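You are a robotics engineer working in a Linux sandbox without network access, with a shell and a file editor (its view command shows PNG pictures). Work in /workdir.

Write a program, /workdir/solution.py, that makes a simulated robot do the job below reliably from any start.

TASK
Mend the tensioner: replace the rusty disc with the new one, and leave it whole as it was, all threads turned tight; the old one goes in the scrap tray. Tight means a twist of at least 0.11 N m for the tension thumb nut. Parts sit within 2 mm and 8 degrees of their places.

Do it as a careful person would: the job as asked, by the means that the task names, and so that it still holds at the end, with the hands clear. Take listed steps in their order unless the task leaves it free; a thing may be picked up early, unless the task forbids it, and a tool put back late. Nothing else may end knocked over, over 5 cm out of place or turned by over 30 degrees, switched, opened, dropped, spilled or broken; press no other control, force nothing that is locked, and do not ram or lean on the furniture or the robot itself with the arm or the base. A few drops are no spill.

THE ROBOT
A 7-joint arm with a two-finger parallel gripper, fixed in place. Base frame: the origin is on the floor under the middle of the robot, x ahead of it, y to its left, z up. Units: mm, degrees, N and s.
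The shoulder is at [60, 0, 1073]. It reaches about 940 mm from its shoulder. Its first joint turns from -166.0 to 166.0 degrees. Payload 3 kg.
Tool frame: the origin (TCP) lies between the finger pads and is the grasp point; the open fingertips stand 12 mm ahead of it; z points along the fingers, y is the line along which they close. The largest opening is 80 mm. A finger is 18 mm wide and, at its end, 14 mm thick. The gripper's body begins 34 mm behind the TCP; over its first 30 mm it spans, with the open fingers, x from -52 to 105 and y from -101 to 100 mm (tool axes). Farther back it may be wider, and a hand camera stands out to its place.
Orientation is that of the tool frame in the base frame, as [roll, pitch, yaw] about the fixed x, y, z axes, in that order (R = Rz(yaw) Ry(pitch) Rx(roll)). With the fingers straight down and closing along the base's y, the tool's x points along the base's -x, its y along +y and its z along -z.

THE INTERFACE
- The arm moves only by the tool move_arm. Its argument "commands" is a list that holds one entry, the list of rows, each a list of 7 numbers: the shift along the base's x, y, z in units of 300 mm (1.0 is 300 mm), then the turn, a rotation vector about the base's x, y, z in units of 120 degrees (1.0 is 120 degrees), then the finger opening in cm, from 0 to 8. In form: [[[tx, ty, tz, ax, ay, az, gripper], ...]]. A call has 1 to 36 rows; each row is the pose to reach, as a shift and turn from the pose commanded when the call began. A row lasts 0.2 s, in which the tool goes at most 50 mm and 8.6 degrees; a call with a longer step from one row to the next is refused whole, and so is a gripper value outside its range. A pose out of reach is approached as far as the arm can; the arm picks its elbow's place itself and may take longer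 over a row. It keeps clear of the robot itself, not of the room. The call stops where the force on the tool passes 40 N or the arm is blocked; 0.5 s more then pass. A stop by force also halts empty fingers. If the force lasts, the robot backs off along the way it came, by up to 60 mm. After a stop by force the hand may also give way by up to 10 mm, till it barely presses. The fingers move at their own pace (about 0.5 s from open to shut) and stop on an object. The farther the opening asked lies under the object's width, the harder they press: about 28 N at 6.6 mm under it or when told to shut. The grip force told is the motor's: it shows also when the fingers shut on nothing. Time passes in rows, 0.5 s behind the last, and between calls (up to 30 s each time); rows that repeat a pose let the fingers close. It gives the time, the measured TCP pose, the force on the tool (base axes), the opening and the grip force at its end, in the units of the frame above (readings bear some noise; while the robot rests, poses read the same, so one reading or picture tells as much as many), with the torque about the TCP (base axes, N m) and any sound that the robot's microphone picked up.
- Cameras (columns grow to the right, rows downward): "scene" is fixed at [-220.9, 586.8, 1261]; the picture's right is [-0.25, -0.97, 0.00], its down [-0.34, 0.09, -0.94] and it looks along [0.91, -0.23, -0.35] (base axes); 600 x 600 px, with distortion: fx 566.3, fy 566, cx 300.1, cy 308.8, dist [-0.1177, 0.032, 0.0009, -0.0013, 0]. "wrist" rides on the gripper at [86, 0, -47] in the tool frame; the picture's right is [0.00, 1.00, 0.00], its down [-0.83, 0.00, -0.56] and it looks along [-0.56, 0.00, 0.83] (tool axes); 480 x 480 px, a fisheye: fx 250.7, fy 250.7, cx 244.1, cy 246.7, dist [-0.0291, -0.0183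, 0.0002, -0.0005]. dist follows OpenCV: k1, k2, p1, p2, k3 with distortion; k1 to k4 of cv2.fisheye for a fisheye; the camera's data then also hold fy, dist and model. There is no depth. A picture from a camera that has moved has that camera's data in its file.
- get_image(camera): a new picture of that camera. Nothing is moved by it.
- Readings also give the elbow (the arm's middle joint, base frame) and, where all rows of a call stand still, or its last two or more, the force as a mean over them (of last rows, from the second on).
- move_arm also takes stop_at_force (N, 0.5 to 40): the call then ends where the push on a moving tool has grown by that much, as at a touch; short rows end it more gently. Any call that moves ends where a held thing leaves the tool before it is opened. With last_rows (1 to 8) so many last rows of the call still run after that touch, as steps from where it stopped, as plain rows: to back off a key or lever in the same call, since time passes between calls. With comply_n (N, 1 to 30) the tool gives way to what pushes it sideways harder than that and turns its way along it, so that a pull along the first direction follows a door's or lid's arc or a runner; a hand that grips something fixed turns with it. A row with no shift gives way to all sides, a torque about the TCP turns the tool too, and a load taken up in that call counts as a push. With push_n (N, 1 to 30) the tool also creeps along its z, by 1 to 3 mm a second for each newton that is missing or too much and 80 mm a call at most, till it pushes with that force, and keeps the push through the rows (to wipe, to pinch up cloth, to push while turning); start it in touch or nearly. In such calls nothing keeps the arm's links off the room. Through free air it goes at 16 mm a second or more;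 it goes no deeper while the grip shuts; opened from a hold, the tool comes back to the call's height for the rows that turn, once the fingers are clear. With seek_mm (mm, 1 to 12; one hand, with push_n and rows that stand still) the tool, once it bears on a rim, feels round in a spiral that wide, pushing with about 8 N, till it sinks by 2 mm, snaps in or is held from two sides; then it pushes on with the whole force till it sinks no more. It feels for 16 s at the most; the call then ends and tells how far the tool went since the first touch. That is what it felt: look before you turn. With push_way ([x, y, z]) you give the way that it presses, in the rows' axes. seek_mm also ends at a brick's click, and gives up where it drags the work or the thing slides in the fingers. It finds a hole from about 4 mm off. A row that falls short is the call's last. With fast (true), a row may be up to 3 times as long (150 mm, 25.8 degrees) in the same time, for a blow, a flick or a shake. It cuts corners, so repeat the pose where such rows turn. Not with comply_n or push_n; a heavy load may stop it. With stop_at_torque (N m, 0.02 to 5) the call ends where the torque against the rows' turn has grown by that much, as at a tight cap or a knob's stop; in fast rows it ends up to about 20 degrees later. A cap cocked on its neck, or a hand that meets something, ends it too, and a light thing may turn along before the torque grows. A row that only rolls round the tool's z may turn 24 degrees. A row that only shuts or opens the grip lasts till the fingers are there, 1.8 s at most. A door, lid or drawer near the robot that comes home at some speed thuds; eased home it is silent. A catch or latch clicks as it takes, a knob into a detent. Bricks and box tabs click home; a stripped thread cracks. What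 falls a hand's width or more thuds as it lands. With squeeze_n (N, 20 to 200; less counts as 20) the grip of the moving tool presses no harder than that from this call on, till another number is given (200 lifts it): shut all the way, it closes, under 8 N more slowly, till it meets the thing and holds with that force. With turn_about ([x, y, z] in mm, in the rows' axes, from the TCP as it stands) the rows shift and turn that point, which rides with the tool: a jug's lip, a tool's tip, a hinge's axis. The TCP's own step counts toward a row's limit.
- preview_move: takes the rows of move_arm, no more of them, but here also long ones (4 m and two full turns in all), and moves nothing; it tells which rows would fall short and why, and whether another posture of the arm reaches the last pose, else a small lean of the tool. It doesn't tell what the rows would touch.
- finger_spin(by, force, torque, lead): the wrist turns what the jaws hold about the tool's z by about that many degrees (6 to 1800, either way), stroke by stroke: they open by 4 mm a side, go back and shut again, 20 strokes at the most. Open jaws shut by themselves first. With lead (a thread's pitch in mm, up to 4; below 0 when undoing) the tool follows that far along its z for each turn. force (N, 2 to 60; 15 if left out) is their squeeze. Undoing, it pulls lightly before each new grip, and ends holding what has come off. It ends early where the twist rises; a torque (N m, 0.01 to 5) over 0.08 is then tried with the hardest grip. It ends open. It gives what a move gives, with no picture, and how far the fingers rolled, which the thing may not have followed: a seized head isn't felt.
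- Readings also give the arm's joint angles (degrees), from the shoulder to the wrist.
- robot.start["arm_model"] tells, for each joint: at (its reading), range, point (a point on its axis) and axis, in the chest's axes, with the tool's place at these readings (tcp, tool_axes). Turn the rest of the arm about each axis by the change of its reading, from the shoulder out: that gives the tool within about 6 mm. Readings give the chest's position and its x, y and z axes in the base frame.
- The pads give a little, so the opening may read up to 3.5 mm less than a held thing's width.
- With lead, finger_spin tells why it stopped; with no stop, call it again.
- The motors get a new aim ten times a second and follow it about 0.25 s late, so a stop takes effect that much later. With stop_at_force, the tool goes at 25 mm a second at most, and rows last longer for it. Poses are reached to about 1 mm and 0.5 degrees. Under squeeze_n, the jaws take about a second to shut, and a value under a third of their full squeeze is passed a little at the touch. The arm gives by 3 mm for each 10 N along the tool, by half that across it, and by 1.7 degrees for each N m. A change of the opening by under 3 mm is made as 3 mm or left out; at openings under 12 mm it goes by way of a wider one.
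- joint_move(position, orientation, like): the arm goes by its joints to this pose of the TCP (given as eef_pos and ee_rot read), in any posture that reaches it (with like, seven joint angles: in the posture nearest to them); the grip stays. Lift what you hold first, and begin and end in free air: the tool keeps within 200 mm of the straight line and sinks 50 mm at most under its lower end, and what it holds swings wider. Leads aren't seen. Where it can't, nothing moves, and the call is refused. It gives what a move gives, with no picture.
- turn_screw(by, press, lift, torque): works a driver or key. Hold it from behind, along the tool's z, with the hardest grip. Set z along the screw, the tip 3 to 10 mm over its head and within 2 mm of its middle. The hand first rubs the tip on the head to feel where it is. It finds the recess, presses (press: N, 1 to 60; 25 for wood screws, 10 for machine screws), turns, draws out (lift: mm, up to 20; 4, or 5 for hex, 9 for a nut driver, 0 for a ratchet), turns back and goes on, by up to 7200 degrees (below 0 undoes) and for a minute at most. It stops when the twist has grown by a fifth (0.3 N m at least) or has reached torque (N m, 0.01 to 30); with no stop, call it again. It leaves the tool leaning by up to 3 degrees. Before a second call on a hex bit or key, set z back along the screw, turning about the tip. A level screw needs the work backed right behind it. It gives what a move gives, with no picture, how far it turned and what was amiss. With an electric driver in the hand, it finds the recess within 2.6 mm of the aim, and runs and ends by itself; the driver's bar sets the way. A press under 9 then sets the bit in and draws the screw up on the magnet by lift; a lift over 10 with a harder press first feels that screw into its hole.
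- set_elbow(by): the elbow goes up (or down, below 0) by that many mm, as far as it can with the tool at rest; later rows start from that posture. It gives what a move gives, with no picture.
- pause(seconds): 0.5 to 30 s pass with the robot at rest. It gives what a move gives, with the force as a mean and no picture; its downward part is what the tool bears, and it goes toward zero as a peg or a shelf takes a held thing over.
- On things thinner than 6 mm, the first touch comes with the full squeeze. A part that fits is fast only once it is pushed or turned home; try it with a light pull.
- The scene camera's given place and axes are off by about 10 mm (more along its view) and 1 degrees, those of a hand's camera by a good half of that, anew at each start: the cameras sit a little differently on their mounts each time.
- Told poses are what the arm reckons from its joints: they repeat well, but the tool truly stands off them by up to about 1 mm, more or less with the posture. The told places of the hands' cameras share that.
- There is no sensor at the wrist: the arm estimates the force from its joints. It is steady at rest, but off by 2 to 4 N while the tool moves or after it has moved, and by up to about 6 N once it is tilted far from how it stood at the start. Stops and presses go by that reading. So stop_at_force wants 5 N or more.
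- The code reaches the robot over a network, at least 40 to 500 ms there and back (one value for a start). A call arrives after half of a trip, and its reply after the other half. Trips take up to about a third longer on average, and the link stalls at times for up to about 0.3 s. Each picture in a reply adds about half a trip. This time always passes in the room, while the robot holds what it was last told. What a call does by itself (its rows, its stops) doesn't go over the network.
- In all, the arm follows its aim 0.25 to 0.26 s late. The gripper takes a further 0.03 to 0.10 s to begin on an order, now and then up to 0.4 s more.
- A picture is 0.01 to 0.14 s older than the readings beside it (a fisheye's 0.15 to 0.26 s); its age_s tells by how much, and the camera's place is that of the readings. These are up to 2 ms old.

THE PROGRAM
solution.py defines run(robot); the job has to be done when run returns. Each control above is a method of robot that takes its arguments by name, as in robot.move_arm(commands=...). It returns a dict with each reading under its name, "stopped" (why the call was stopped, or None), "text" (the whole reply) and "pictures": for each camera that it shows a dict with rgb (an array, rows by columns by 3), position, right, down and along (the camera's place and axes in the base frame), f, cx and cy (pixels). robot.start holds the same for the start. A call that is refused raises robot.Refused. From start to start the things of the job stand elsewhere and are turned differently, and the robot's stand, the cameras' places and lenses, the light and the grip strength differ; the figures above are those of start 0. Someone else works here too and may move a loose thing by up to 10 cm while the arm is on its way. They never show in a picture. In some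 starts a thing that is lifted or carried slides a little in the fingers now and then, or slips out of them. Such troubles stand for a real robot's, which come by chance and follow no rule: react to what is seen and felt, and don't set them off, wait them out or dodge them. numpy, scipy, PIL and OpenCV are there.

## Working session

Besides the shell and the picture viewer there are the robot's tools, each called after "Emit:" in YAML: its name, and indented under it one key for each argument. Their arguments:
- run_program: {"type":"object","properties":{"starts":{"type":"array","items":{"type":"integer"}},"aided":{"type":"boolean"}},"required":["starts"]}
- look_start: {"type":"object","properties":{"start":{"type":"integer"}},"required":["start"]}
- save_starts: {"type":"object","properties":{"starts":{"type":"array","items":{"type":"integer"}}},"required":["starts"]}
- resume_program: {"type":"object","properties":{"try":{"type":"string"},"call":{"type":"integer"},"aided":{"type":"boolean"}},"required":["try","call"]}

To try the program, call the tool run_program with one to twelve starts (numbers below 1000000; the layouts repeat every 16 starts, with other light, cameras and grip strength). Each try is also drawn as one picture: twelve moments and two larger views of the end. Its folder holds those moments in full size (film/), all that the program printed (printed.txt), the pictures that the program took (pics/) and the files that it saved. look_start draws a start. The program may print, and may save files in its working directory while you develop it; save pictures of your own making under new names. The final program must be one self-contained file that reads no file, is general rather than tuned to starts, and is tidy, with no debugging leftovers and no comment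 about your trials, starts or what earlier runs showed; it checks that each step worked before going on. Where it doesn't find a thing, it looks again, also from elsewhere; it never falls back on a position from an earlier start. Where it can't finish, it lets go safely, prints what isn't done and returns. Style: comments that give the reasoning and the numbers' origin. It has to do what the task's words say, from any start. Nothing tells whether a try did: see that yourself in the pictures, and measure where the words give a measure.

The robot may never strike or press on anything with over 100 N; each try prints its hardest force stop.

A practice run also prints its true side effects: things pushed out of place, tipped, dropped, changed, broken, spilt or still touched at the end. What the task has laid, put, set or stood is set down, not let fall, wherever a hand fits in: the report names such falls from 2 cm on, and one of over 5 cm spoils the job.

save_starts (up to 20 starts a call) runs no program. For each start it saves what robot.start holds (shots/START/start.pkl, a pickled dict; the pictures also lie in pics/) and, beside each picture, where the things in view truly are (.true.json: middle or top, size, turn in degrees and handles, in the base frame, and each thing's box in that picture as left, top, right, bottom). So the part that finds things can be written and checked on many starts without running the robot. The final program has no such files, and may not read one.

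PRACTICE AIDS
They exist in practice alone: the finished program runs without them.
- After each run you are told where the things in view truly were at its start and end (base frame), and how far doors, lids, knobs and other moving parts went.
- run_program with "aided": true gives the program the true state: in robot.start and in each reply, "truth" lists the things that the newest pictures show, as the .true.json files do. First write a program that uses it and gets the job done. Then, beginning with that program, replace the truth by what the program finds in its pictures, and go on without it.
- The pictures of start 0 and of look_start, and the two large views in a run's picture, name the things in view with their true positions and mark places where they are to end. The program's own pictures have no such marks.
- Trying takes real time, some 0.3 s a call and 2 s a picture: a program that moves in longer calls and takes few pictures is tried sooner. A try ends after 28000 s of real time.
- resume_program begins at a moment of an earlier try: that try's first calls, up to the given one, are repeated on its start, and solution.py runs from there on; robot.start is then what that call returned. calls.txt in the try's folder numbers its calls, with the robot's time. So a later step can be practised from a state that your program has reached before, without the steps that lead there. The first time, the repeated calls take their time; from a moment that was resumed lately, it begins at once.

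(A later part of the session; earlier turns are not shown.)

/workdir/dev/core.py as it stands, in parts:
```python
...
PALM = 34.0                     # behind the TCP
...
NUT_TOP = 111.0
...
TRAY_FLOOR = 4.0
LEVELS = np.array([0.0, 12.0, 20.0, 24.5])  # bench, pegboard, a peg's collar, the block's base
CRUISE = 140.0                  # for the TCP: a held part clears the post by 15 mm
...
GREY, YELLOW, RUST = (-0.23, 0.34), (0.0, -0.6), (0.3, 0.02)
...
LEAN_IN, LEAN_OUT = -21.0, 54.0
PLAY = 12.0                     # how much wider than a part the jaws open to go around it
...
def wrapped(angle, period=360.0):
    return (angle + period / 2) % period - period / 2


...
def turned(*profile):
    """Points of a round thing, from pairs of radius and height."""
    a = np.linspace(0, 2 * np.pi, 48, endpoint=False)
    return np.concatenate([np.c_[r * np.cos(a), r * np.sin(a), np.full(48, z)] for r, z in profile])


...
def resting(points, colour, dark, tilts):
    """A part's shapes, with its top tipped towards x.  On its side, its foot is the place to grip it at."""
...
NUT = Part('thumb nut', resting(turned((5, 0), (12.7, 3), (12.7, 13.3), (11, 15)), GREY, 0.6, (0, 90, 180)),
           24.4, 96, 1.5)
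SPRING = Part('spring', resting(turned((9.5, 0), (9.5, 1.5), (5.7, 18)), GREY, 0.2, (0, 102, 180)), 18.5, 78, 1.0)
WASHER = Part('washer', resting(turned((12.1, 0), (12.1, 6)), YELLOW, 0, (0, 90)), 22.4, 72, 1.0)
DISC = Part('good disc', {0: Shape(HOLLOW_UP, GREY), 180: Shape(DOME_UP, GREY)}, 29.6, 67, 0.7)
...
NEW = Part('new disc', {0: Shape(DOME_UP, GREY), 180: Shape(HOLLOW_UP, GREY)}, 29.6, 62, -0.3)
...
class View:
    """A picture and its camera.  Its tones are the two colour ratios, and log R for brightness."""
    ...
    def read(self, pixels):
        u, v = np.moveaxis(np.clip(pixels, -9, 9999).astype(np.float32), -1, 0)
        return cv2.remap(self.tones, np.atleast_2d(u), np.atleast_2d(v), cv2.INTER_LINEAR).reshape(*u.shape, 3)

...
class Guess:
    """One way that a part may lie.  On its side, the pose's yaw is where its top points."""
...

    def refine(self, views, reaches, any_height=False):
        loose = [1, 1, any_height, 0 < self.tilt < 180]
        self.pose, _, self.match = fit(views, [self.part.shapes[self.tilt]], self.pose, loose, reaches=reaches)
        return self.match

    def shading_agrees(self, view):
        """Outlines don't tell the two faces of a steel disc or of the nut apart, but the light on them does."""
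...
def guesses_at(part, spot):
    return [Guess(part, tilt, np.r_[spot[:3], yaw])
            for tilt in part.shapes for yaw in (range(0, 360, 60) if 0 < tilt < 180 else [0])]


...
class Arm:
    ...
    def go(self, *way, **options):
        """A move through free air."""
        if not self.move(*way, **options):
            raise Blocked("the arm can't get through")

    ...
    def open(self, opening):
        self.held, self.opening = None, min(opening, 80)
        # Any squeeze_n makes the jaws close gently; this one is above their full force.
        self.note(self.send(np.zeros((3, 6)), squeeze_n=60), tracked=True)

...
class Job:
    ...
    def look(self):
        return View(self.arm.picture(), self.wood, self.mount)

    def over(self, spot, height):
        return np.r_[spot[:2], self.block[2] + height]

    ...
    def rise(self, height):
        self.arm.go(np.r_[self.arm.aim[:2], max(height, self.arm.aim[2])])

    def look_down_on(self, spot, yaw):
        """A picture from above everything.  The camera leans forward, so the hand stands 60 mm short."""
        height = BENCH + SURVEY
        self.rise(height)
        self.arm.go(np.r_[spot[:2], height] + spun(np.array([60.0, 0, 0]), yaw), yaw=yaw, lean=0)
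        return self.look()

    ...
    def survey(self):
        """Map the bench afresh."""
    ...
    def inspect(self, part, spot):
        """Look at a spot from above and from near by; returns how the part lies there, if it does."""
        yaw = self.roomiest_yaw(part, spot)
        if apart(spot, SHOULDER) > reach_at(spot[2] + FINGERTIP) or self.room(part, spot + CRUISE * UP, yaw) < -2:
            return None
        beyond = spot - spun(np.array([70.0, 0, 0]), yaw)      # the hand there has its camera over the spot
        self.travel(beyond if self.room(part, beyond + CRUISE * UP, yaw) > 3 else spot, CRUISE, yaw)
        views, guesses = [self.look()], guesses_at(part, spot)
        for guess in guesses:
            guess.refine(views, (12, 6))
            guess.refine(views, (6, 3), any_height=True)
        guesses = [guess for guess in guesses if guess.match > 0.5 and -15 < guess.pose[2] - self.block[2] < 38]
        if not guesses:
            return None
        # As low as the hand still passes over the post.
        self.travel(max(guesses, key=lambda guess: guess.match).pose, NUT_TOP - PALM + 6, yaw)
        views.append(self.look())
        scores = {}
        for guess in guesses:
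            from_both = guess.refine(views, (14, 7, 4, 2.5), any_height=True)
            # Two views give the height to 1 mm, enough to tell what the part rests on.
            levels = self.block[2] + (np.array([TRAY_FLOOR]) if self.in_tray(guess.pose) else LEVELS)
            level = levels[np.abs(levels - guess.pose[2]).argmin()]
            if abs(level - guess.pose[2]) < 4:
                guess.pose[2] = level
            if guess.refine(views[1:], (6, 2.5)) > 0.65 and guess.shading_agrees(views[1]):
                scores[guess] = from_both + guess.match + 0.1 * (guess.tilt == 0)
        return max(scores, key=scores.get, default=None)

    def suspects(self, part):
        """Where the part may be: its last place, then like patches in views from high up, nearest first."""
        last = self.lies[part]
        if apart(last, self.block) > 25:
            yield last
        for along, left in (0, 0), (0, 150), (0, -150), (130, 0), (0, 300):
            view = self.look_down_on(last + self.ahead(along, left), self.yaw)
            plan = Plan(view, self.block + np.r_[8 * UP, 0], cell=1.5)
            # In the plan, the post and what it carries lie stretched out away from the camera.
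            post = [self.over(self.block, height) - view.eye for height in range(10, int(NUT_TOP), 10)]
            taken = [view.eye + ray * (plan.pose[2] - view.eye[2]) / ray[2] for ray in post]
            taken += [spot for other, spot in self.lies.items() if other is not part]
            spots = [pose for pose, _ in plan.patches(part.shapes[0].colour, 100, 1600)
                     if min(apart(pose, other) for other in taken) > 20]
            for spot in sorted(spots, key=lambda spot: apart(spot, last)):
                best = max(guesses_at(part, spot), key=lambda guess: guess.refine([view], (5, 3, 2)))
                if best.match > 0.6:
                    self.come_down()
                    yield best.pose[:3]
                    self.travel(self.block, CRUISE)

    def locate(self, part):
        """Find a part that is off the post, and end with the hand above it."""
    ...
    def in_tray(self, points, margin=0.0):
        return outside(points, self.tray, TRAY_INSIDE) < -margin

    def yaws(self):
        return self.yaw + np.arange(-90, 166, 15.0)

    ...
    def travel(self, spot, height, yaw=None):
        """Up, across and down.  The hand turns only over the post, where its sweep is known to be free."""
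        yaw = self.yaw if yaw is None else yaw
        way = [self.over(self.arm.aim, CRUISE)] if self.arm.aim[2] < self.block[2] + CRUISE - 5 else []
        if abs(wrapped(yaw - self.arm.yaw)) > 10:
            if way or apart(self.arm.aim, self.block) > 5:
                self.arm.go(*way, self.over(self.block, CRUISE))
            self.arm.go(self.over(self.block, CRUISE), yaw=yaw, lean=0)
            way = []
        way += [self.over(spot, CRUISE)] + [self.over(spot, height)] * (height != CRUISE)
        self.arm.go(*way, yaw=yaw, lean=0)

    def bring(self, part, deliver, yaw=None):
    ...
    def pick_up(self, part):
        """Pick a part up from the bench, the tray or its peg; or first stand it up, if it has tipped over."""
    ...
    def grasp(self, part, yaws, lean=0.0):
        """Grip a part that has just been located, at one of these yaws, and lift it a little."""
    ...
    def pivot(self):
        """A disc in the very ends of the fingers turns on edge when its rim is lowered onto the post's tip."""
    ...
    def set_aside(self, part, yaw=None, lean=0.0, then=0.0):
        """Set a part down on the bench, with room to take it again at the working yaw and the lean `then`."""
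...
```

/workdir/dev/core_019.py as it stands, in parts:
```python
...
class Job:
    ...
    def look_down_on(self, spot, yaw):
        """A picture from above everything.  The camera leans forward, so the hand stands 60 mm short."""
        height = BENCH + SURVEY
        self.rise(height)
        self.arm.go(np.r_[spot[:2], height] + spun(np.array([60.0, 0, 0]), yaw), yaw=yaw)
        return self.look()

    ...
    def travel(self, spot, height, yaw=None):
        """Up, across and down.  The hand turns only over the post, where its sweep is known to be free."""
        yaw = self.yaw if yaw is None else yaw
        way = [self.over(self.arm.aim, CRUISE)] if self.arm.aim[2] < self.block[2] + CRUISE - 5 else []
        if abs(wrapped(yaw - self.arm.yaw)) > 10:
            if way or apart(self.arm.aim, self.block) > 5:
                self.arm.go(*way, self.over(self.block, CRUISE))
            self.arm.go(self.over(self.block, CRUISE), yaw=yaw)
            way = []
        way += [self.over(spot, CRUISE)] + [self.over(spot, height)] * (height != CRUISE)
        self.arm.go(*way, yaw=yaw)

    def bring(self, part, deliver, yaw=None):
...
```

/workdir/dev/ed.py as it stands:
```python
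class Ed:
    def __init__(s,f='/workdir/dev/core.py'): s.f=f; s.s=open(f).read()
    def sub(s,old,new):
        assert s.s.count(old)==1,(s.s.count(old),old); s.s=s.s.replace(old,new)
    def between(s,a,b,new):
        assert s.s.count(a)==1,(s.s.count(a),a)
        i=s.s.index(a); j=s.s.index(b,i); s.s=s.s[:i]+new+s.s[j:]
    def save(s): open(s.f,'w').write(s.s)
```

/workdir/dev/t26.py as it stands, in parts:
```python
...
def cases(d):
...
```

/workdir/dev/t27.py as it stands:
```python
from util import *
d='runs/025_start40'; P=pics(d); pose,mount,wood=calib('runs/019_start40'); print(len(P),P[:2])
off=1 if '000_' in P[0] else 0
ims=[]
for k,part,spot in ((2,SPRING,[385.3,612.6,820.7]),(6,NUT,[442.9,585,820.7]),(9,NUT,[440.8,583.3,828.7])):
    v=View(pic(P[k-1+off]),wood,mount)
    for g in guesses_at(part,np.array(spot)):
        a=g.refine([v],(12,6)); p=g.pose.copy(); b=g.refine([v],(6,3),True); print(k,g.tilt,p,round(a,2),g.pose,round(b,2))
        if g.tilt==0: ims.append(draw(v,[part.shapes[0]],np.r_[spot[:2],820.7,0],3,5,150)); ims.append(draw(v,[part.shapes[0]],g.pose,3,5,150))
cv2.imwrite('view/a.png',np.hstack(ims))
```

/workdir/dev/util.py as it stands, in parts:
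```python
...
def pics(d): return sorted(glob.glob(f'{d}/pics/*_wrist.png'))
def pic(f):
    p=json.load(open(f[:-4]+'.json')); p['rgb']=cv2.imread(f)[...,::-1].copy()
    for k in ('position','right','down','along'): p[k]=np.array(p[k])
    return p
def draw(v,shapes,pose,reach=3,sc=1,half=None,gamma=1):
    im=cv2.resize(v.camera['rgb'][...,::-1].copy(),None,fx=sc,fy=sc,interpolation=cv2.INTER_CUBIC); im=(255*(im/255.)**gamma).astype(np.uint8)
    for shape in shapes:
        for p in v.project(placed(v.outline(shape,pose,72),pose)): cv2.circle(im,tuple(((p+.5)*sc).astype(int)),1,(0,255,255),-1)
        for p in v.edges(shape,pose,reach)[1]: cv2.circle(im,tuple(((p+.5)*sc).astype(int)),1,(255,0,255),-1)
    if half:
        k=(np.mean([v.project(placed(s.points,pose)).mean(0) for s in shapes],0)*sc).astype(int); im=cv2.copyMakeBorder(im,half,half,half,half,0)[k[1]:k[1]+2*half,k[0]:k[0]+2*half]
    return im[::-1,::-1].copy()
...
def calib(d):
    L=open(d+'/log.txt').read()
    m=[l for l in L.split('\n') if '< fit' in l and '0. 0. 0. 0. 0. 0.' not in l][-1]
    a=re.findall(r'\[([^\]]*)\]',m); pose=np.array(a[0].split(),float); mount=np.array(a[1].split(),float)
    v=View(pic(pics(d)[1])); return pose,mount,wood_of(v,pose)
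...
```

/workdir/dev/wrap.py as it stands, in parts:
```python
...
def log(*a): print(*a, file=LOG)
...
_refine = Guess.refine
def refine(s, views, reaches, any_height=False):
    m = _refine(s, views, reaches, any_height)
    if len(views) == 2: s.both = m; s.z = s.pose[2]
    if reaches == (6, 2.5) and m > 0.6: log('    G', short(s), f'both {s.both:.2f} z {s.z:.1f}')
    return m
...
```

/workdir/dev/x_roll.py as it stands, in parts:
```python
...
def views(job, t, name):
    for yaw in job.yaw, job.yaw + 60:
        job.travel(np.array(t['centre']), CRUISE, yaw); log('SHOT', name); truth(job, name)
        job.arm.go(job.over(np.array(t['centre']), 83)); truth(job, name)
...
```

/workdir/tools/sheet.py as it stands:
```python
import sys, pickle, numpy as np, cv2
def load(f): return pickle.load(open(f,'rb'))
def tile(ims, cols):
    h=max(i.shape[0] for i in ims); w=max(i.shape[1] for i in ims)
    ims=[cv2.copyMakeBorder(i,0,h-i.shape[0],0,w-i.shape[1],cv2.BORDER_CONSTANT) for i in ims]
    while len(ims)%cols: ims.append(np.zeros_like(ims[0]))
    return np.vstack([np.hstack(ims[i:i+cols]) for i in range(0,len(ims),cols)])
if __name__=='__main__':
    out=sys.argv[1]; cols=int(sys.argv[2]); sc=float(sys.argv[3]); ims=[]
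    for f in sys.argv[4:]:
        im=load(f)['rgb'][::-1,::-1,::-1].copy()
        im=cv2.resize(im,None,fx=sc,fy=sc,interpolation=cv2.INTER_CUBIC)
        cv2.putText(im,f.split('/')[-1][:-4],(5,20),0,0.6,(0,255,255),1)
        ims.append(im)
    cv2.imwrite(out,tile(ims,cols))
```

View /workdir/view/a.png

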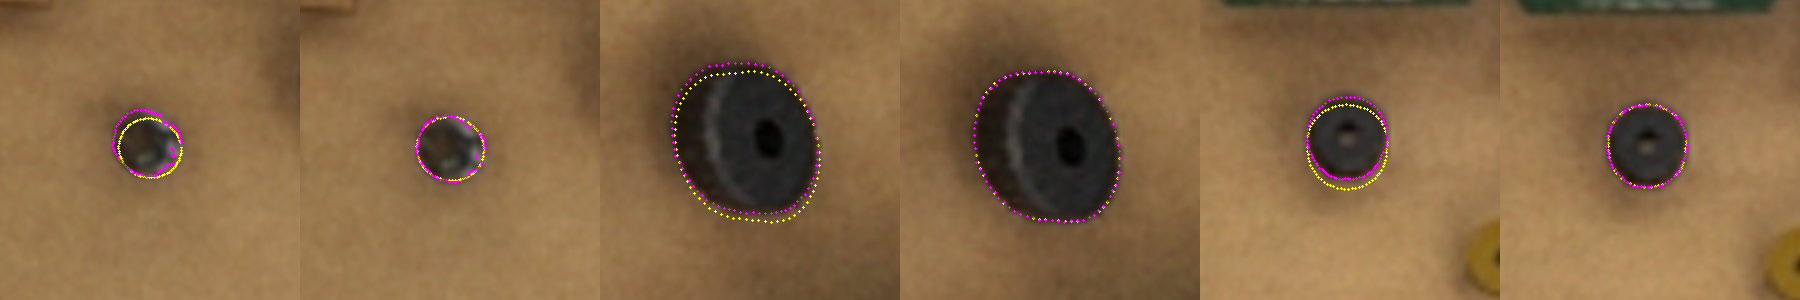

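```bash
cd /workdir; export OMP_NUM_THREADS=1; sed -i "s/^off=.*/off=1/" dev/t27.py; python3 dev/t27.py
```

```text
13 ['runs/025_start40/pics/166_wrist.png', 'runs/025_start40/pics/170_wrist.png']
2 0 [385.08 613.68 820.7    0.  ] 0.81 [384.55 612.92 833.51   0.  ] 0.94
2 102 [381.84 613.23 820.7    8.59] 0.33 [382.34 612.11 796.72  13.02] 0.53
2 102 [384.24 610.46 820.7   76.51] 0.36 [386.61 610.65 796.65  79.29] 0.56
2 102 [387.1  610.11 820.7  127.27] 0.36 [387.54 610.77 801.77 126.75] 0.53
2 102 [388.69 612.75 820.7  176.92] 0.44 [389.49 613.24 805.05 178.32] 0.56
2 102 [387.56 616.18 820.7  232.15] 0.33 [388.9  616.29 812.55 231.01] 0.53
2 102 [383.36 616.57 820.7  296.92] 0.35 [384.54 617.84 811.89 293.27] 0.56
2 180 [384.35 612.72 820.7    0.  ] 0.9 [384.55 612.91 817.15   0.  ] 0.94
6 0 [442.41 585.33 820.7    0.  ] 1.0 [442.42 585.35 820.19   0.  ] 1.0
6 90 [441.04 585.21 820.7    3.19] 0.33 [442.79 585.48 812.26   5.45] 0.39
6 90 [441.41 583.82 820.7   57.03] 0.32 [442.52 585.15 815.1   57.22] 0.4
6 90 [443.2  583.83 820.7  118.82] 0.29 [442.75 585.74 814.68 119.78] 0.38
6 90 [445.25 585.26 820.7  177.67] 0.32 [446.63 585.18 815.35 173.81] 0.42
6 90 [444.66 589.04 820.7  239.4 ] 0.36 [446.94 591.8  820.29 234.38] 0.5
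6 90 [443.31 585.34 820.7  287.54] 0.44 [443.68 584.93 809.59 282.7 ] 0.43
6 180 [442.48 585.42 820.7    0.  ] 1.0 [442.43 585.36 821.45   0.  ] 1.0
9 0 [442.32 584.98 828.7    0.  ] 1.0 [442.87 585.46 820.51   0.  ] 1.0
9 90 [438.06 584.71 828.7    2.31] 0.29 [438.02 585.42 816.9    2.13] 0.43
9 90 [440.29 581.75 828.7   57.51] 0.19 [440.71 582.2  815.44  55.81] 0.43
9 90 [444.13 581.41 828.7  117.42] 0.25 [445.49 581.2  816.93 119.2 ] 0.42
9 90 [441.96 584.15 828.7  172.25] 0.4 [442.24 586.01 812.9  180.98] 0.43
9 90 [441.27 584.93 828.7  267.2 ] 0.36 [443.13 584.72 813.19 263.14] 0.4
9 90 [441.08 585.66 828.7  308.46] 0.29 [443.   584.99 816.38 318.5 ] 0.47
9 180 [442.41 585.06 828.7    0.  ] 1.0 [442.86 585.47 821.7    0.  ] 1.0
```

View /workdir/view/a.png

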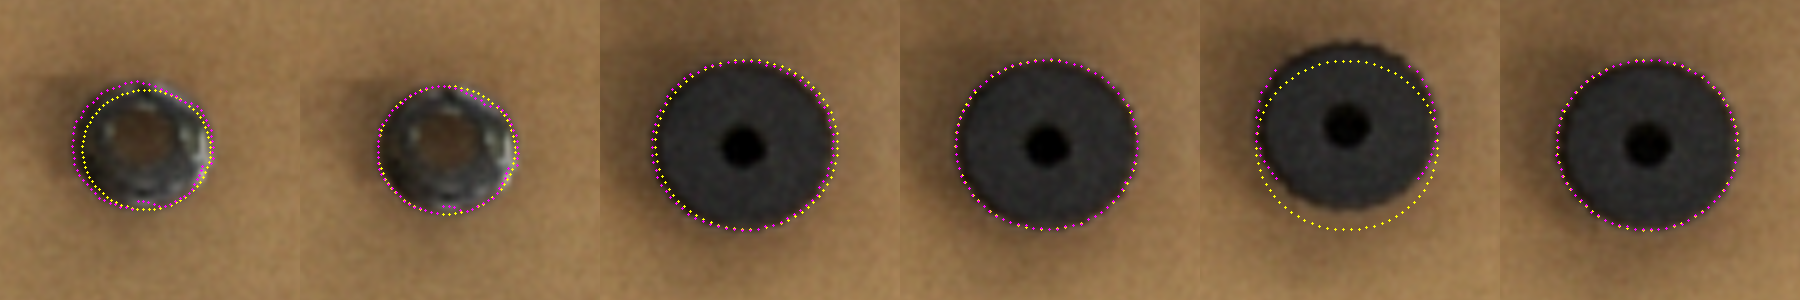

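```bash
cd /workdir; export OMP_NUM_THREADS=1; cat > dev/t28.py <<'EOF'
from util import *
d='runs/025_start40'; P=pics(d); pose,mount,wood=calib('runs/019_start40')
ims=[]
for k,part,spot in ((7,NUT,[442.4,585.3,820.7]),(10,NUT,[442.4,585.3,820.7]),(3,SPRING,[385.3,612.6,820.7])):
    vs=[View(pic(P[j]),wood,mount) for j in (k-1,k)]
    g=Guess(part,0,np.r_[spot,0]); print(g.refine(vs,(14,7,4,2.5),True),g.pose, vs[1].camera['position'], vs[1].camera.get('age_s'))
    ims.append(draw(vs[1],[part.shapes[0]],np.r_[spot,0],3,4,200))
cv2.imwrite('view/a.png',np.hstack(ims))
EOF
python3 dev/t28.py
```

```text
0.18055555555555555 [450.52 593.56 797.39   0.  ] [382.8 524.6 951.4] 0.195
1.0 [442.91 585.35 820.1    0.  ] [382.7 525.3 951.5] 0.195
0.5138888888888888 [384.92 612.98 821.37   0.  ] [324.2 552.7 951.2] 0.194
```

View /workdir/view/a.png

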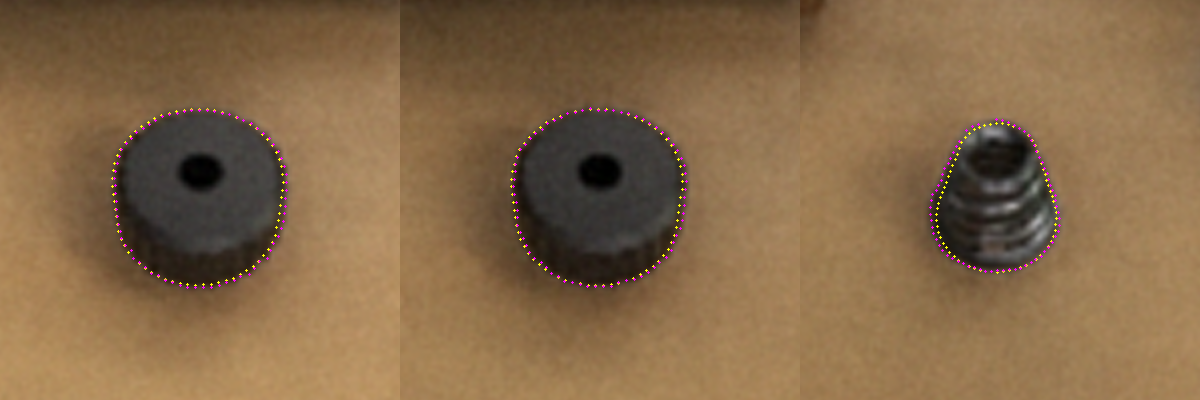

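```bash
cd /workdir; export OMP_NUM_THREADS=1; cat > /tmp/e.py <<'EOF'
import sys; sys.path.insert(0,'/workdir/dev')
from ed import Ed
e=Ed()
e.sub('''    def refine(self, views, reaches, any_height=False):
        loose = [1, 1, any_height, 0 < self.tilt < 180]
''','''    def refine(self, views, reaches, along='xy'):
        loose = [axis in along for axis in 'xyz'] + [0 < self.tilt < 180]
''')
e.sub('''guess.refine(views, (6, 3), any_height=True)''','''guess.refine(views, (6, 3), 'xyz')''')
e.sub('''            from_both = guess.refine(views, (14, 7, 4, 2.5), any_height=True)
''','''            guess.refine(views[1:], (14, 7), 'z')
            from_both = guess.refine(views, (7, 4, 2.5), 'xyz')
''')
e.sub('''turned((9.5, 0), (9.5, 1.5), (5.7, 18))''','''turned((9.9, 0), (9.9, 1.5), (6, 18))''')
e.sub('''        self.arm.go(np.r_[self.arm.aim[:2], max(height, self.arm.aim[2])])
''','''        self.arm.go(np.r_[self.arm.aim[:2], max(height, self.arm.aim[2])], lean=0)
''')
e.sub('''yaw), yaw=yaw, lean=0)
        return self.look()''','''yaw), yaw=yaw)
        return self.look()''')
e.sub('''            self.arm.go(self.over(self.block, CRUISE), yaw=yaw, lean=0)
''','''            self.arm.go(self.over(self.block, CRUISE), yaw=yaw)
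''')
e.sub('''        self.arm.go(*way, yaw=yaw, lean=0)
''','''        self.arm.go(*way, yaw=yaw)
''')
e.sub('''        yaw = self.yaw if yaw is None else yaw
        way = [self''','''        yaw = self.yaw if yaw is None else yaw
        if self.arm.lean:
            self.rise(self.block[2] + CRUISE)
        way = [self''')
e.save()
e=Ed('/workdir/dev/wrap.py')
e.sub('''def refine(s, views, reaches, any_height=False):
    m = _refine(s, views, reaches, any_height)''','''def refine(s, views, reaches, along='xy'):
    m = _refine(s, views, reaches, along)''')
e.save()
EOF
python3 /tmp/e.py
cat > dev/x_tip.py <<'EOF'

def tell(job, tag):
    job.robot.pause(seconds=0.5); job.robot.get_image(camera='wrist'); log('TAG', tag, job.arm.reply['joint angles'], job.arm.reply['elbow'])
def restore(job, part):
    for k in range(7):
        try:
            job.pick_up(part)
            if job.arm.held: job.set_aside(part); return
        except Slipped: log('SLIP'); job.lies[part] = job.over(job.arm.position, 0)
def trial(job):
    a = job.arm; job.survey()
    for part, lean in (SPRING, 40), (NUT, 50), (SPRING, 54), (NUT, 54):
        log('CASE', part.name, lean)
        try:
            a.open(part.width + PLAY); job.locate(part)
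            try: job.grasp(part, [job.yaw], LEAN_IN); job.set_aside(part, job.yaw + 150, lean)
            except Slipped: log('SLIP'); job.lies[part] = job.over(job.arm.position, 0)
            restore(job, part)
        except Exception: log(traceback.format_exc()[-400:]); a.open(45); job.rise(job.block[2] + CRUISE)
    job.travel(job.block, CRUISE)
EOF
cat > tools/gist.sh <<'EOF'
#!/bin/sh
grep -E "^(CASE|SLIP|> (stand_up|grasp|set_aside|pivot|take_off|thread_on|bring|lay_in)|  < (locate|grasp|set_aside|twist)|    G |      (T (inhand|spring|nut|disc|new|washer|rusty|block)|TEXT|DROP)|.*Error|.*Stuck|.*Blocked|.*passed its limit|.*left the tool)" $1/log.txt | sed -E 's/ +/ /g' | cut -c1-${2:-120}
EOF
python3 dev/mk.py runs/019_start40 142 dev/x_tip.py && python3 -c "import solution"
```

```text
[505.9, 648.1, 820.7, 135.2] [566.7, 526.7, 820.7, 133.4] {'NEW': [391.8, 706.7, 840.7], 'NUT': [442.9, 585.0, 820.7], 'SPRING': [385.3, 612.6, 820.7], 'WASHER': [449.5, 521.5, 820.7], 'DISC': [329.9, 655.7, 820.7]}
```

Emit:
resume_program:
  try: "019_start40"
  call: 142
  aided: true

```text
start 40: the program ran to its end; ended at 1066 s after 387 calls; force stops 0; side effects: none; picture: runs/026_start40/film.png
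truly, at the start (base frame, mm): disc middle [391.0, 705.0, 842.0], turned -45.0 degrees; disc middle [506.0, 647.0, 889.0], turned -45.0 degrees; release washer middle [506.0, 647.0, 895.0], turned -45.0 degrees; beehive spring middle [506.0, 647.0, 907.0], turned -45.0 degrees; tension thumb nut middle [506.0, 647.0, 923.0], turned -45.0 degrees; rusty disc middle [506.0, 647.0, 884.0], turned -45.0 degrees; scrap tray top [566.0, 525.0, 824.0], turned -47.0 degrees; scrap tray middle [566.0, 525.0, 832.0], turned -47.0 degrees; tensioner leaflet middle [821.0, 295.0, 953.0], turned -47.0 degrees
truly, at the end (base frame, mm): disc middle [391.0, 705.0, 842.0], turned -45.0 degrees; disc middle [329.0, 654.0, 822.0], turned -45.0 degrees; release washer middle [449.0, 520.0, 823.0], turned -44.0 degrees; beehive spring middle [382.0, 535.0, 828.0], turned 159.0 degrees; tension thumb nut middle [393.0, 563.0, 827.0], turned -86.0 degrees; rusty disc middle [506.0, 647.0, 884.0], turned -45.0 degrees; scrap tray top [566.0, 525.0, 824.0], turned -47.0 degrees; tensioner block middle [505.0, 647.0, 874.0], turned -45.0 degrees; scrap tray middle [566.0, 525.0, 832.0], turned -47.0 degrees; pegboard middle [371.0, 767.0, 833.0], turned -45.0 degrees; belt pack middle [742.0, 700.0, 875.0], turned -39.0 degrees; belt pack middle [742.0, 700.0, 853.0], turned -42.0 degrees; belt pack middle [742.0, 700.0, 831.0], turned -45.0 degrees; polythene tube middle [318.0, 955.0, 820.0], its own corners [[194.0, 937.0, 820.0], [301.0, 831.0, 820.0], [442.0, 972.0, 820.0], [336.0, 1078.0, 820.0]], 100% lying open; belt pack middle [870.0, 573.0, 831.0], turned -49.0 degrees
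```

```bash
cd /workdir; sh tools/gist.sh runs/026_start40 | head -190
```

```text
 T new [391. 705. 842.] yaw -45.0 tilt 180
 T disc [329. 654. 822.] yaw -45.0 tilt 0
 T washer [449. 520. 823.] yaw -44.0 tilt 0
 T spring [385. 612. 829.] yaw -45.0 tilt 0
 T nut [442. 583. 827.] yaw -44.0 tilt 0
 T rusty [506. 647. 884.] yaw -45.0 tilt 180
 T block [505. 647. 874.] yaw -45.0 tilt 0
CASE spring 40
 G [385.5 613.2 820.7] tilt 0 head 0 match 1.00 both 0.89 z 820.6
 < locate [385.5 613.2 820.7] tilt 0 head 0 match 1.00
> grasp spring (225.20) -21.00
 T inhand spring [-0.1 -1.5 -6.3 0. ]
 < grasp True
> set_aside spring 375.20 40
 T inhand spring [-1.5 -2.8 -4.9 21. ]
 T inhand spring [ 2.8 0.2 -5.2 21. ]
 T inhand spring [ 5.7 1.6 -2.2 61. ]
 T spring [388. 546. 828.] yaw 119.0 tilt 101
 < set_aside False
CASE thumb nut 50
 G [442.7 585. 820.7] tilt 0 head 0 match 1.00 both 1.00 z 820.2
 G [443.3 585.6 820.7] tilt 180 head 0 match 1.00 both 1.00 z 821.5
 < locate [442.7 585. 820.7] tilt 0 head 0 match 1.00
> grasp thumb nut (225.20) -21.00
 T inhand nut [-0.4 -1.2 -7.4 0. ]
 < grasp True
> set_aside thumb nut 375.20 50
 T inhand nut [-2.2 -3.4 -6.5 21. ]
 T inhand nut [ 3.2 -0.4 -6.3 21. ]
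 T inhand nut [ 7.1 2.1 -1.3 71. ]
 T nut [486. 460. 833.] yaw 107.0 tilt 90
 < set_aside False
 G [480.9 461. 820.7] tilt 90 head 17 match 1.00 both 0.79 z 819.6
 G [480.9 461. 820.7] tilt 90 head 17 match 1.00 both 0.79 z 819.6
 G [490.3 463.9 820.7] tilt 90 head 197 match 1.00 both 1.00 z 819.7
 G [490.3 463.9 820.7] tilt 90 head 197 match 1.00 both 1.00 z 819.7
 G [490.3 463.9 820.7] tilt 90 head 197 match 1.00 both 1.00 z 819.8
 < locate [490.3 463.9 820.7] tilt 90 head 197 match 1.00
> stand_up thumb nut [490.3 463.9 820.7] tilt 90 head 197 match 1.00
> grasp thumb nut (195.20) -21.00
 T inhand nut [-4.4 -2.1 -3.3 90. ]
 < grasp True
> set_aside thumb nut 375.20 54.00
 T inhand nut [-5.8 -1.9 -0.4 69. ]
 T inhand nut [ 1.5 -6.2 -2.1 69. ]
 T inhand nut [ 5.5 1.2 -1.4 69. ]
 T inhand nut [ 4.8 0.5 3.9 15. ]
 T spring [384. 539. 828.] yaw 137.0 tilt 101
 T nut [396. 566. 827.] yaw 1.0 tilt 0
 < set_aside False
 G [396.7 567.6 820.7] tilt 0 head 0 match 0.99 both 0.97 z 820.2
 G [397.3 568.1 820.7] tilt 180 head 0 match 0.99 both 0.97 z 821.5
 < locate [396.7 567.6 820.7] tilt 0 head 0 match 0.99
> grasp thumb nut [135.2 150.2 165.2 180.2 195.2 210.2 225.2 240.2 255.2 270.2 285.2 300.2 315.2 330.2 345.2 360.2 375.2
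 T inhand nut [-0.9 -1.3 -4.9 0. ]
 < grasp True
> set_aside thumb nut
 T nut [393. 562. 827.] yaw 0.0 tilt 0
 G [393.6 563.9 820.7] tilt 0 head 0 match 0.93 both 0.90 z 820.2
 G [394.2 564.5 820.7] tilt 180 head 0 match 0.90 both 0.90 z 821.5
 < locate [393.6 563.9 820.7] tilt 0 head 0 match 0.93
 < set_aside True
CASE spring 54
CASE thumb nut 54
 G [393.8 564. 820.7] tilt 0 head 0 match 0.86 both 0.86 z 820.9
 G [395.3 566.1 820.7] tilt 90 head 231 match 0.71 both 0.38 z 817.8
 G [394.4 564.6 820.7] tilt 180 head 0 match 0.86 both 0.86 z 822.2
 < locate [393.8 564. 820.7] tilt 0 head 0 match 0.86
> grasp thumb nut (225.20) -21.00
 T inhand nut [-0.4 -1.1 -7.3 0. ]
 < grasp True
> set_aside thumb nut 375.20 54
 T inhand nut [-3. -3.3 -6.8 21. ]
 T inhand nut [ 3.8 -0.1 -6.6 21. ]
 T inhand nut [ 7.8 2.1 -0.9 75. ]
 T nut [394. 565. 832.] yaw 98.0 tilt 90
 < set_aside False
 G [388.6 565.1 820.7] tilt 90 head 9 match 0.99 both 0.78 z 819.4
 G [388.7 565.1 820.7] tilt 90 head 9 match 0.99 both 0.79 z 819.4
 G [398.5 566.6 820.7] tilt 90 head 188 match 1.00 both 0.97 z 819.9
 G [398.5 566.6 820.7] tilt 90 head 189 match 1.00 both 0.97 z 819.9
 G [398.5 566.6 820.7] tilt 90 head 189 match 1.00 both 0.97 z 819.9
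 < locate [398.5 566.6 820.7] tilt 90 head 188 match 1.00
> stand_up thumb nut [398.5 566.6 820.7] tilt 90 head 188 match 1.00
> grasp thumb nut (195.20) -21.00
 T inhand nut [-4.7 -1.9 -3.2 90. ]
 < grasp True
> set_aside thumb nut 375.20 54.00
 T inhand nut [-5.2 -2.4 -1.3 69. ]
 T inhand nut [ 1.7 -5.7 -1. 69. ]
 T inhand nut [ 4.9 0.6 -0.7 70. ]
 T inhand nut [ 3.9 0.5 4.3 16. ]
 T spring [382. 535. 828.] yaw 159.0 tilt 101
 T nut [387. 560. 827.] yaw -86.0 tilt 0
 < set_aside False
 G [387.2 561.1 820.7] tilt 0 head 0 match 1.00 both 0.96 z 820.6
 G [394.4 566.4 812.3] tilt 90 head 216 match 0.64 both 0.56 z 812.3
 G [394. 567.3 812. ] tilt 90 head 224 match 0.64 both 0.50 z 812.0
 G [387.8 561.7 820.7] tilt 180 head 0 match 1.00 both 0.94 z 821.9
 < locate [387.2 561.1 820.7] tilt 0 head 0 match 1.00
> grasp thumb nut [135.2 150.2 165.2 180.2 195.2 210.2 225.2 240.2 255.2 270.2 285.2 300.2 315.2 330.2 345.2 360.2 375.2
 T inhand nut [-0.1 -0.8 -4.8 0. ]
 < grasp True
> set_aside thumb nut
 T nut [393. 563. 827.] yaw -86.0 tilt 0
 G [393.5 564.6 820.7] tilt 0 head 0 match 1.00 both 1.00 z 820.4
 G [394.1 565.2 820.7] tilt 180 head 0 match 1.00 both 1.00 z 821.7
 < locate [393.5 564.6 820.7] tilt 0 head 0 match 1.00
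 < set_aside True
```

```bash
cd /workdir; export OMP_NUM_THREADS=1; awk '/^CASE spring 40/{f=1} /^CASE thumb nut 50/{f=0} f' runs/026_start40/log.txt | grep -E "^>|picture|<" | grep -v "< fit" | cut -c1-100 | sed -n 8,50p | tr '\n' ';'; cat > dev/t29.py <<'EOF'
from util import *
d='runs/026_start40'; P=pics(d); pose,mount,wood=calib('runs/019_start40')
ims=[]
for k in map(int,sys.argv[1:]):
    v=View(pic(P[k]),wood,mount); spot=np.array([388,547,820.7])
    gs=guesses_at(SPRING,spot)
    for g in gs:
        a=g.refine([v],(12,6) if v.eye[2]<1100 else (5,3,2)); p=g.pose.copy(); b=g.refine([v],(6,3),'xyz'); print(k,g.tilt,p,round(a,2),g.pose,round(b,2))
    g=max(gs,key=lambda g:g.match); ims.append(draw(v,[SPRING.shapes[g.tilt]],g.pose,3,5,200))
cv2.imwrite('view/a.png',np.hstack(ims))
EOF
python3 dev/t29.py 5 6
```

```text
  < close_on True;  < grasp True;> set_aside spring 375.20 40;  < free_spot [393.4 549.7 820.7];    #24 picture 4;> set_down spring [393.4 549.7 820.7];  < set_down True;  < set_aside False;> pick_up spring;> locate spring;> inspect spring [393.4 549.7 820.7];    #37 picture 5;    #40 picture 6;    #44 picture 7;> inspect spring [389.6 547.9 828.7];    #48 picture 8;    #51 picture 9;> inspect spring [359.3 504.4 828.7];    #56 picture 10;> inspect spring [310.4 549.9 828.7];    #61 picture 11;> inspect spring [398.1 461.8 828.7];    #66 picture 12;> inspect spring [260.7 599.8 828.7];    #71 picture 13;    #76 picture 14;> inspect spring [387.2 548.8 828.7];    #80 picture 15;    #83 picture 16;> inspect spring [338.8 520.7 828.7];    #88 picture 17;> inspect spring [282.  575.9 828.7];    #93 picture 18;> inspect spring [246.8 612.  828.7];    #98 picture 19;> inspect spring [552.4 641.3 828.7];> inspect spring [201.9 657.3 828.7];    #105 picture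 20;> inspect spring [472.1 253.7 828.7];    #110 picture 21;> inspect spring [528.1 206.2 828.7];    #115 picture 22;    #120 picture 23;5 0 [388.36 549.19 820.7    0.  ] 0.43 [387.28 549.48 830.51   0.  ] 0.53
5 102 [384.76 548.38 820.7    0.32] 0.53 [385.36 548.11 796.87   2.29] 0.51
5 102 [390.82 545.36 820.7   99.94] 0.35 [391.   546.72 801.47 103.36] 0.68
5 102 [389.12 546.59 820.7  104.59] 0.6 [391.02 546.76 801.03 104.18] 0.65
5 102 [392.71 549.15 820.7  213.34] 0.47 [393.36 550.35 797.9  209.49] 0.72
5 102 [392.06 549.73 820.7  207.  ] 0.68 [393.68 550.34 795.24 208.29] 0.72
5 102 [388.33 548.75 820.7  315.92] 0.53 [388.49 547.79 824.12 311.93] 0.5
5 180 [387.44 549.   820.7    0.  ] 0.39 [387.29 549.45 813.85   0.  ] 0.51
6 0 [390.86 548.93 820.7    0.  ] 0.35 [391.29 550.17 818.59   0.  ] 0.39
6 102 [389.93 551.92 820.7  -41.56] 0.44 [391.85 553.46 816.11 -41.54] 0.69
6 102 [392.2  549.22 820.7   64.51] 0.39 [394.75 551.8  816.26  61.72] 0.53
6 102 [387.05 547.7  820.7   98.46] 0.35 [381.9  542.45 836.08  95.49] 0.47
6 102 [391.92 550.64 820.7  210.41] 0.33 [394.87 552.   815.89 206.02] 0.78
6 102 [392.46 548.75 820.7  209.51] 0.32 [394.59 551.7  816.42 206.05] 0.78
6 102 [387.7  547.36 820.7  366.01] 0.32 [390.89 551.82 812.5  360.77] 0.61
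6 180 [387.38 547.13 820.7    0.  ] 0.43 [387.57 548.09 819.02   0.  ] 0.57
```

View /workdir/view/a.png

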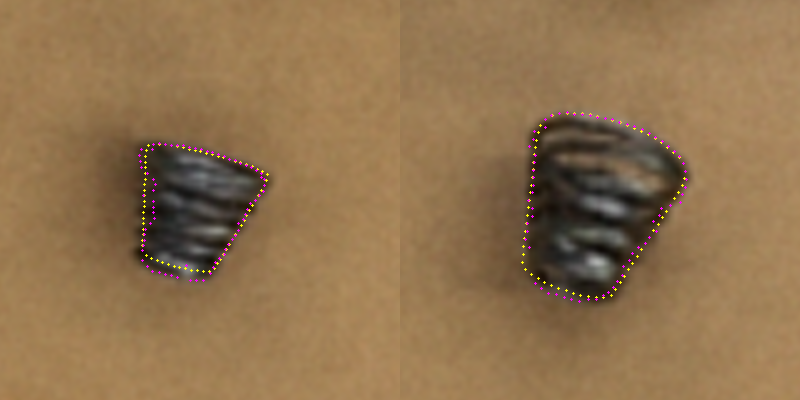

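```bash
cd /workdir; export OMP_NUM_THREADS=1; cat > dev/t30.py <<'EOF'
from util import *
def run(views,part,spot,z0):
    out=[]
    for g in guesses_at(part,spot):
        g.refine(views[:1],(12,6)); flat=g.pose.copy(); m1=g.refine(views[:1],(6,3),'xyz'); z1=g.pose[2]-z0
        if m1<.5: continue
        g.pose=(g.pose+flat)/2 if MODE else g.pose
        g.refine(views[1:],(14,7),'z'); b=g.refine(views,(7,4,2.5),'xyz'); z=g.pose[2]-z0
        if abs(z)<4: g.pose[2]=z0
        m=g.refine(views[1:],(6,2.5)); out.append((b+m+.1*(g.tilt==0),f'{g.tilt}:h{g.pose[3]%360:.0f} m1 {m1:.2f} z1 {z1:.0f} b {b:.2f} z {z:.1f} m {m:.2f}',g.tilt))
    out.sort(reverse=True); seen=[]; s=''
    for o in out:
        if o[2] not in seen: seen.append(o[2]); s+=' | '+o[1]
    return s
C=[('026_start40','019_start40',(5,6),(393.4,549.7,0)),('026_start40','019_start40',(8,9),(389.6,547.9,8)),('026_start40','019_start40',(15,16),(387.2,548.8,8)),('026_start40','019_start40',(2,3),(385.3,612.6,0)),
 ('018_start21',)*2+((20,21),None),('018_start25',)*2+((21,22),None),('018_start29',)*2+((21,22),None),('019_start35',)*2+((45,46),None),('019_start36',)*2+((19,20),None)]
import t26
for prof in ((9.5,5.7),(9.2,5.5)):
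  SPRING.shapes=resting(turned((prof[0],0),(prof[0],1.5),(prof[1],18)),GREY,.2,(0,102,180))
  for MODE in (1,):
    print(prof,MODE)
    for d,c,ks,spot in C:
        pose,mount,wood=calib('runs/'+c); P=pics('runs/'+d)
        spot=np.array(spot)+[0,0,pose[2]] if spot else [x for x in t26.cases('runs/'+d) if tuple(x[2])==ks][0][1]
        print(d,ks,run([View(pic(P[k]),wood,mount) for k in ks],SPRING,spot,pose[2])[:170])
EOF
python3 dev/t30.py
```

```text
(9.5, 5.7) 1
026_start40 (5, 6)  | 102:h206 m1 0.85 z1 -13 b 0.69 z 0.8 m 0.90 | 180:h0 m1 0.51 z1 1 b 0.38 z -1.8 m 0.56
026_start40 (8, 9)  | 102:h209 m1 0.83 z1 -12 b 0.81 z 0.2 m 0.90 | 180:h0 m1 0.50 z1 -2 b 0.36 z -1.9 m 0.57 | 0:h0 m1 0.54 z1 -12 b 0.40 z 0.6 m 0.42
026_start40 (15, 16)  | 102:h210 m1 0.96 z1 -10 b 0.78 z 0.4 m 0.88 | 0:h0 m1 0.57 z1 15 b 0.44 z 2.2 m 0.46 | 180:h0 m1 0.56 z1 -1 b 0.44 z -0.5 m 0.54
026_start40 (2, 3)  | 0:h0 m1 0.97 z1 11 b 0.68 z 0.7 m 0.83 | 102:h44 m1 0.64 z1 -25 b 0.38 z -0.5 m 0.92 | 180:h0 m1 0.96 z1 -5 b 0.47 z -8.4 m 0.46
018_start21 (20, 21)  | 102:h140 m1 0.92 z1 -10 b 0.83 z -1.1 m 0.82 | 0:h0 m1 0.51 z1 -0 b 0.46 z 2.1 m 0.49 | 180:h0 m1 0.61 z1 2 b 0.38 z 1.4 m 0.44
018_start25 (21, 22)  | 180:h0 m1 0.81 z1 -2 b 0.78 z 2.7 m 0.78 | 102:h177 m1 0.69 z1 -7 b 0.64 z 0.2 m 0.72 | 0:h0 m1 0.71 z1 -3 b 0.40 z -0.7 m 0.39
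018_start29 (21, 22)  | 102:h114 m1 0.97 z1 -5 b 0.97 z -0.7 m 1.00 | 180:h0 m1 0.50 z1 12 b 0.56 z -11.6 m 0.74
019_start35 (45, 46)  | 0:h0 m1 0.94 z1 4 b 0.88 z 0.4 m 0.88 | 102:h46 m1 0.81 z1 -11 b 0.60 z -0.1 m 0.99 | 180:h0 m1 0.81 z1 -8 b 0.38 z -9.6 m 0.42
019_start36 (19, 20)  | 0:h0 m1 0.89 z1 7 b 0.79 z 3.1 m 0.86 | 102:h44 m1 0.69 z1 -12 b 0.78 z 0.5 m 0.88 | 180:h0 m1 0.68 z1 -4 b 0.32 z -8.5 m 0.36
(9.2, 5.5) 1
026_start40 (5, 6)  | 102:h208 m1 0.85 z1 -10 b 0.75 z 1.4 m 0.86 | 180:h0 m1 0.51 z1 6 b 0.33 z -1.8 m 0.56
026_start40 (8, 9)  | 102:h211 m1 0.89 z1 -7 b 0.85 z 0.6 m 0.92 | 0:h0 m1 0.51 z1 -7 b 0.36 z 0.4 m 0.42 | 180:h0 m1 0.54 z1 -1 b 0.36 z -1.2 m 0.51
026_start40 (15, 16)  | 102:h211 m1 0.93 z1 -6 b 0.89 z 1.0 m 0.86 | 0:h0 m1 0.57 z1 20 b 0.42 z 1.5 m 0.49 | 180:h0 m1 0.57 z1 5 b 0.40 z -0.3 m 0.53
026_start40 (2, 3)  | 0:h0 m1 0.96 z1 17 b 0.60 z 1.2 m 0.62 | 102:h42 m1 0.62 z1 -24 b 0.40 z -0.1 m 0.82 | 180:h0 m1 0.97 z1 0 b 0.47 z -7.7 m 0.53
018_start21 (20, 21)  | 102:h141 m1 0.97 z1 -5 b 0.89 z 0.1 m 0.90 | 0:h0 m1 0.53 z1 3 b 0.46 z 3.8 m 0.47 | 180:h0 m1 0.62 z1 7 b 0.40 z 3.1 m 0.42
018_start25 (21, 22)  | 102:h177 m1 0.68 z1 -5 b 0.64 z 1.7 m 0.76 | 180:h0 m1 0.83 z1 2 b 0.69 z 3.8 m 0.53 | 0:h0 m1 0.72 z1 1 b 0.40 z 0.8 m 0.38
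018_start29 (21, 22)  | 102:h114 m1 0.99 z1 -1 b 0.97 z 0.0 m 1.00 | 0:h0 m1 0.57 z1 -32 b 0.44 z -0.0 m 0.88 | 180:h0 m1 0.53 z1 18 b 0.50 z -11.0 m 0.75
019_start35 (45, 46)  | 102:h46 m1 0.72 z1 -10 b 0.61 z 1.8 m 0.94 | 0:h0 m1 0.94 z1 8 b 0.71 z 1.6 m 0.71 | 180:h0 m1 0.79 z1 -3 b 0.43 z -8.2 m 0.44
019_start36 (19, 20)  | 102:h44 m1 0.69 z1 -8 b 0.69 z 2.3 m 0.83 | 0:h0 m1 0.89 z1 12 b 0.68 z 2.5 m 0.64 | 180:h0 m1 0.67 z1 1 b 0.31 z -5.3 m 0.32
```

```bash
cd /workdir; export OMP_NUM_THREADS=1; cat > /tmp/e.py <<'EOF'
import sys; sys.path.insert(0,'/workdir/dev')
from ed import Ed
e=Ed()
e.sub('''turned((9.9, 0), (9.9, 1.5), (6, 18))''','''turned((9.6, 0), (9.6, 1.5), (5.8, 18))''')
e.between('''        views, guesses = [self.look()], guesses_at(part, spot)''','''    def suspects(''','''        views, scores = [self.look()], {}
        for guess in guesses_at(part, spot):
            guess.refine(views, (12, 6))
            at_spot = guess.pose
            if guess.refine(views, (6, 3), 'xyz') > 0.5 and -25 < guess.pose[2] - self.block[2] < 40:
                scores[guess] = guess.match + 0.1 * (guess.tilt == 0)
                guess.pose = (guess.pose + at_spot) / 2     # its size alone gives the height only to 15 mm
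        if not scores:
            return None
        self.travel(max(scores, key=scores.get).pose, NUT_TOP - PALM + 6, yaw)     # the hand still clears the post
        views.append(self.look())
        for guess in scores:
            guess.refine(views[1:], (14, 7), 'z')
            scores[guess] += guess.refine(views, (7, 4, 2.5), 'xyz')
            # Two views give the height to 1 mm, enough to tell what the part rests on.
            levels = self.block[2] + (np.array([TRAY_FLOOR]) if self.in_tray(guess.pose) else LEVELS)
            level = levels[np.abs(levels - guess.pose[2]).argmin()]
            if abs(level - guess.pose[2]) < 4:
                guess.pose[2] = level
            scores[guess] += guess.refine(views[1:], (6, 2.5))
        return max((guess for guess in scores if guess.match > 0.65 and guess.shading_agrees(views[1])),
                   key=scores.get, default=None)

''')
e.save()
EOF
python3 /tmp/e.py
python3 - <<'EOF'
s=open('/workdir/dev/x_tip.py').read()
s=s[:s.index('def trial')]+'''def trial(job):
    a = job.arm; job.survey()
    for part, lean in (SPRING, 40), (SPRING, 54), (DISC, 54), (NEW, 54), (NUT, 'flip'):
        log('CASE', part.name, lean)
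        try:
            a.open(part.width + PLAY); job.locate(part)
            try:
                if part is NEW: job.grasp(part, [job.yaw]); job.set_aside(part); a.open(part.width + PLAY); job.grasp(part, [job.yaw]); job.pivot()
                else: job.grasp(part, [job.yaw], LEAN_IN)
                if part is DISC: job.pivot()
                if lean == 'flip':
                    job.set_aside(part, job.yaw + 150, 54); a.open(part.width + PLAY); f = job.locate(part)
                    if f.tilt == 90: job.grasp(part, [y for y in job.yaws() if abs(wrapped(y - f.pose[3] - 180)) <= 12][:1] or [job.yaw + 165]); job.set_aside(part, job.yaw + 150, 54)
                else: job.set_aside(part, job.yaw + 150, lean)
            except Slipped: log('SLIP'); job.lies[part] = job.over(job.arm.position, 0)
            log('CASE restore'); restore(job, part)
        except Exception: log(traceback.format_exc()[-400:]); a.open(45); job.rise(job.block[2] + CRUISE)
    job.travel(job.block, CRUISE)
'''
open('/workdir/dev/x_tip.py','w').write(s)
EOF
sed -i 's/|    G |/|/; s/| cut/| sed -E "s\/\\[135.*\/\/" | cut/' tools/gist.sh; cat tools/gist.sh
python3 dev/mk.py runs/019_start40 142 dev/x_tip.py && python3 -c "import solution"
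```

```text
#!/bin/sh
grep -E "^(CASE|SLIP|> (stand_up|grasp|set_aside|pivot|take_off|thread_on|bring|lay_in)|  < (locate|grasp|set_aside|twist)|      (T (inhand|spring|nut|disc|new|washer|rusty|block)|TEXT|DROP)|.*Error|.*Stuck|.*Blocked|.*passed its limit|.*left the tool)" $1/log.txt | sed -E 's/ +/ /g' | sed -E "s/\[135.*//" | cut -c1-${2:-120}
[505.9, 648.1, 820.7, 135.2] [566.7, 526.7, 820.7, 133.4] {'NEW': [391.8, 706.7, 840.7], 'NUT': [442.9, 585.0, 820.7], 'SPRING': [385.3, 612.6, 820.7], 'WASHER': [449.5, 521.5, 820.7], 'DISC': [329.9, 655.7, 820.7]}
```

Emit:
resume_program:
  try: "019_start40"
  call: 142
  aided: true

```text
start 40: the program ran to its end; ended at 1331 s after 548 calls; force stops 0; side effects: tension spring on the floor; picture: runs/027_start40/film.png
truly, at the start (base frame, mm): disc middle [391.0, 705.0, 842.0], turned -45.0 degrees; disc middle [506.0, 647.0, 889.0], turned -45.0 degrees; release washer middle [506.0, 647.0, 895.0], turned -45.0 degrees; beehive spring middle [506.0, 647.0, 907.0], turned -45.0 degrees; tension thumb nut middle [506.0, 647.0, 923.0], turned -45.0 degrees; rusty disc middle [506.0, 647.0, 884.0], turned -45.0 degrees; scrap tray top [566.0, 525.0, 824.0], turned -47.0 degrees; scrap tray middle [566.0, 525.0, 832.0], turned -47.0 degrees; tensioner leaflet middle [821.0, 295.0, 953.0], turned -47.0 degrees
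truly, at the end (base frame, mm): disc middle [379.0, 563.0, 822.0], turned 104.0 degrees; disc middle [492.0, 464.0, 822.0], turned 105.0 degrees; release washer middle [449.0, 520.0, 823.0], turned -44.0 degrees; tension thumb nut middle [428.0, 627.0, 827.0], turned 100.0 degrees; rusty disc middle [506.0, 647.0, 884.0], turned -45.0 degrees; scrap tray top [566.0, 525.0, 824.0], turned -47.0 degrees; tensioner block middle [505.0, 647.0, 874.0], turned -45.0 degrees; scrap tray middle [566.0, 525.0, 832.0], turned -47.0 degrees; pegboard middle [371.0, 767.0, 833.0], turned -45.0 degrees; belt pack middle [742.0, 700.0, 875.0], turned -39.0 degrees; belt pack middle [742.0, 700.0, 853.0], turned -42.0 degrees; belt pack middle [742.0, 700.0, 831.0], turned -45.0 degrees; polythene tube middle [318.0, 955.0, 820.0], its own corners [[194.0, 937.0, 820.0], [301.0, 831.0, 820.0], [442.0, 972.0, 820.0], [336.0, 1078.0, 820.0]], 100% lying open; belt pack middle [870.0, 573.0, 831.0], turned -49.0 degrees
```

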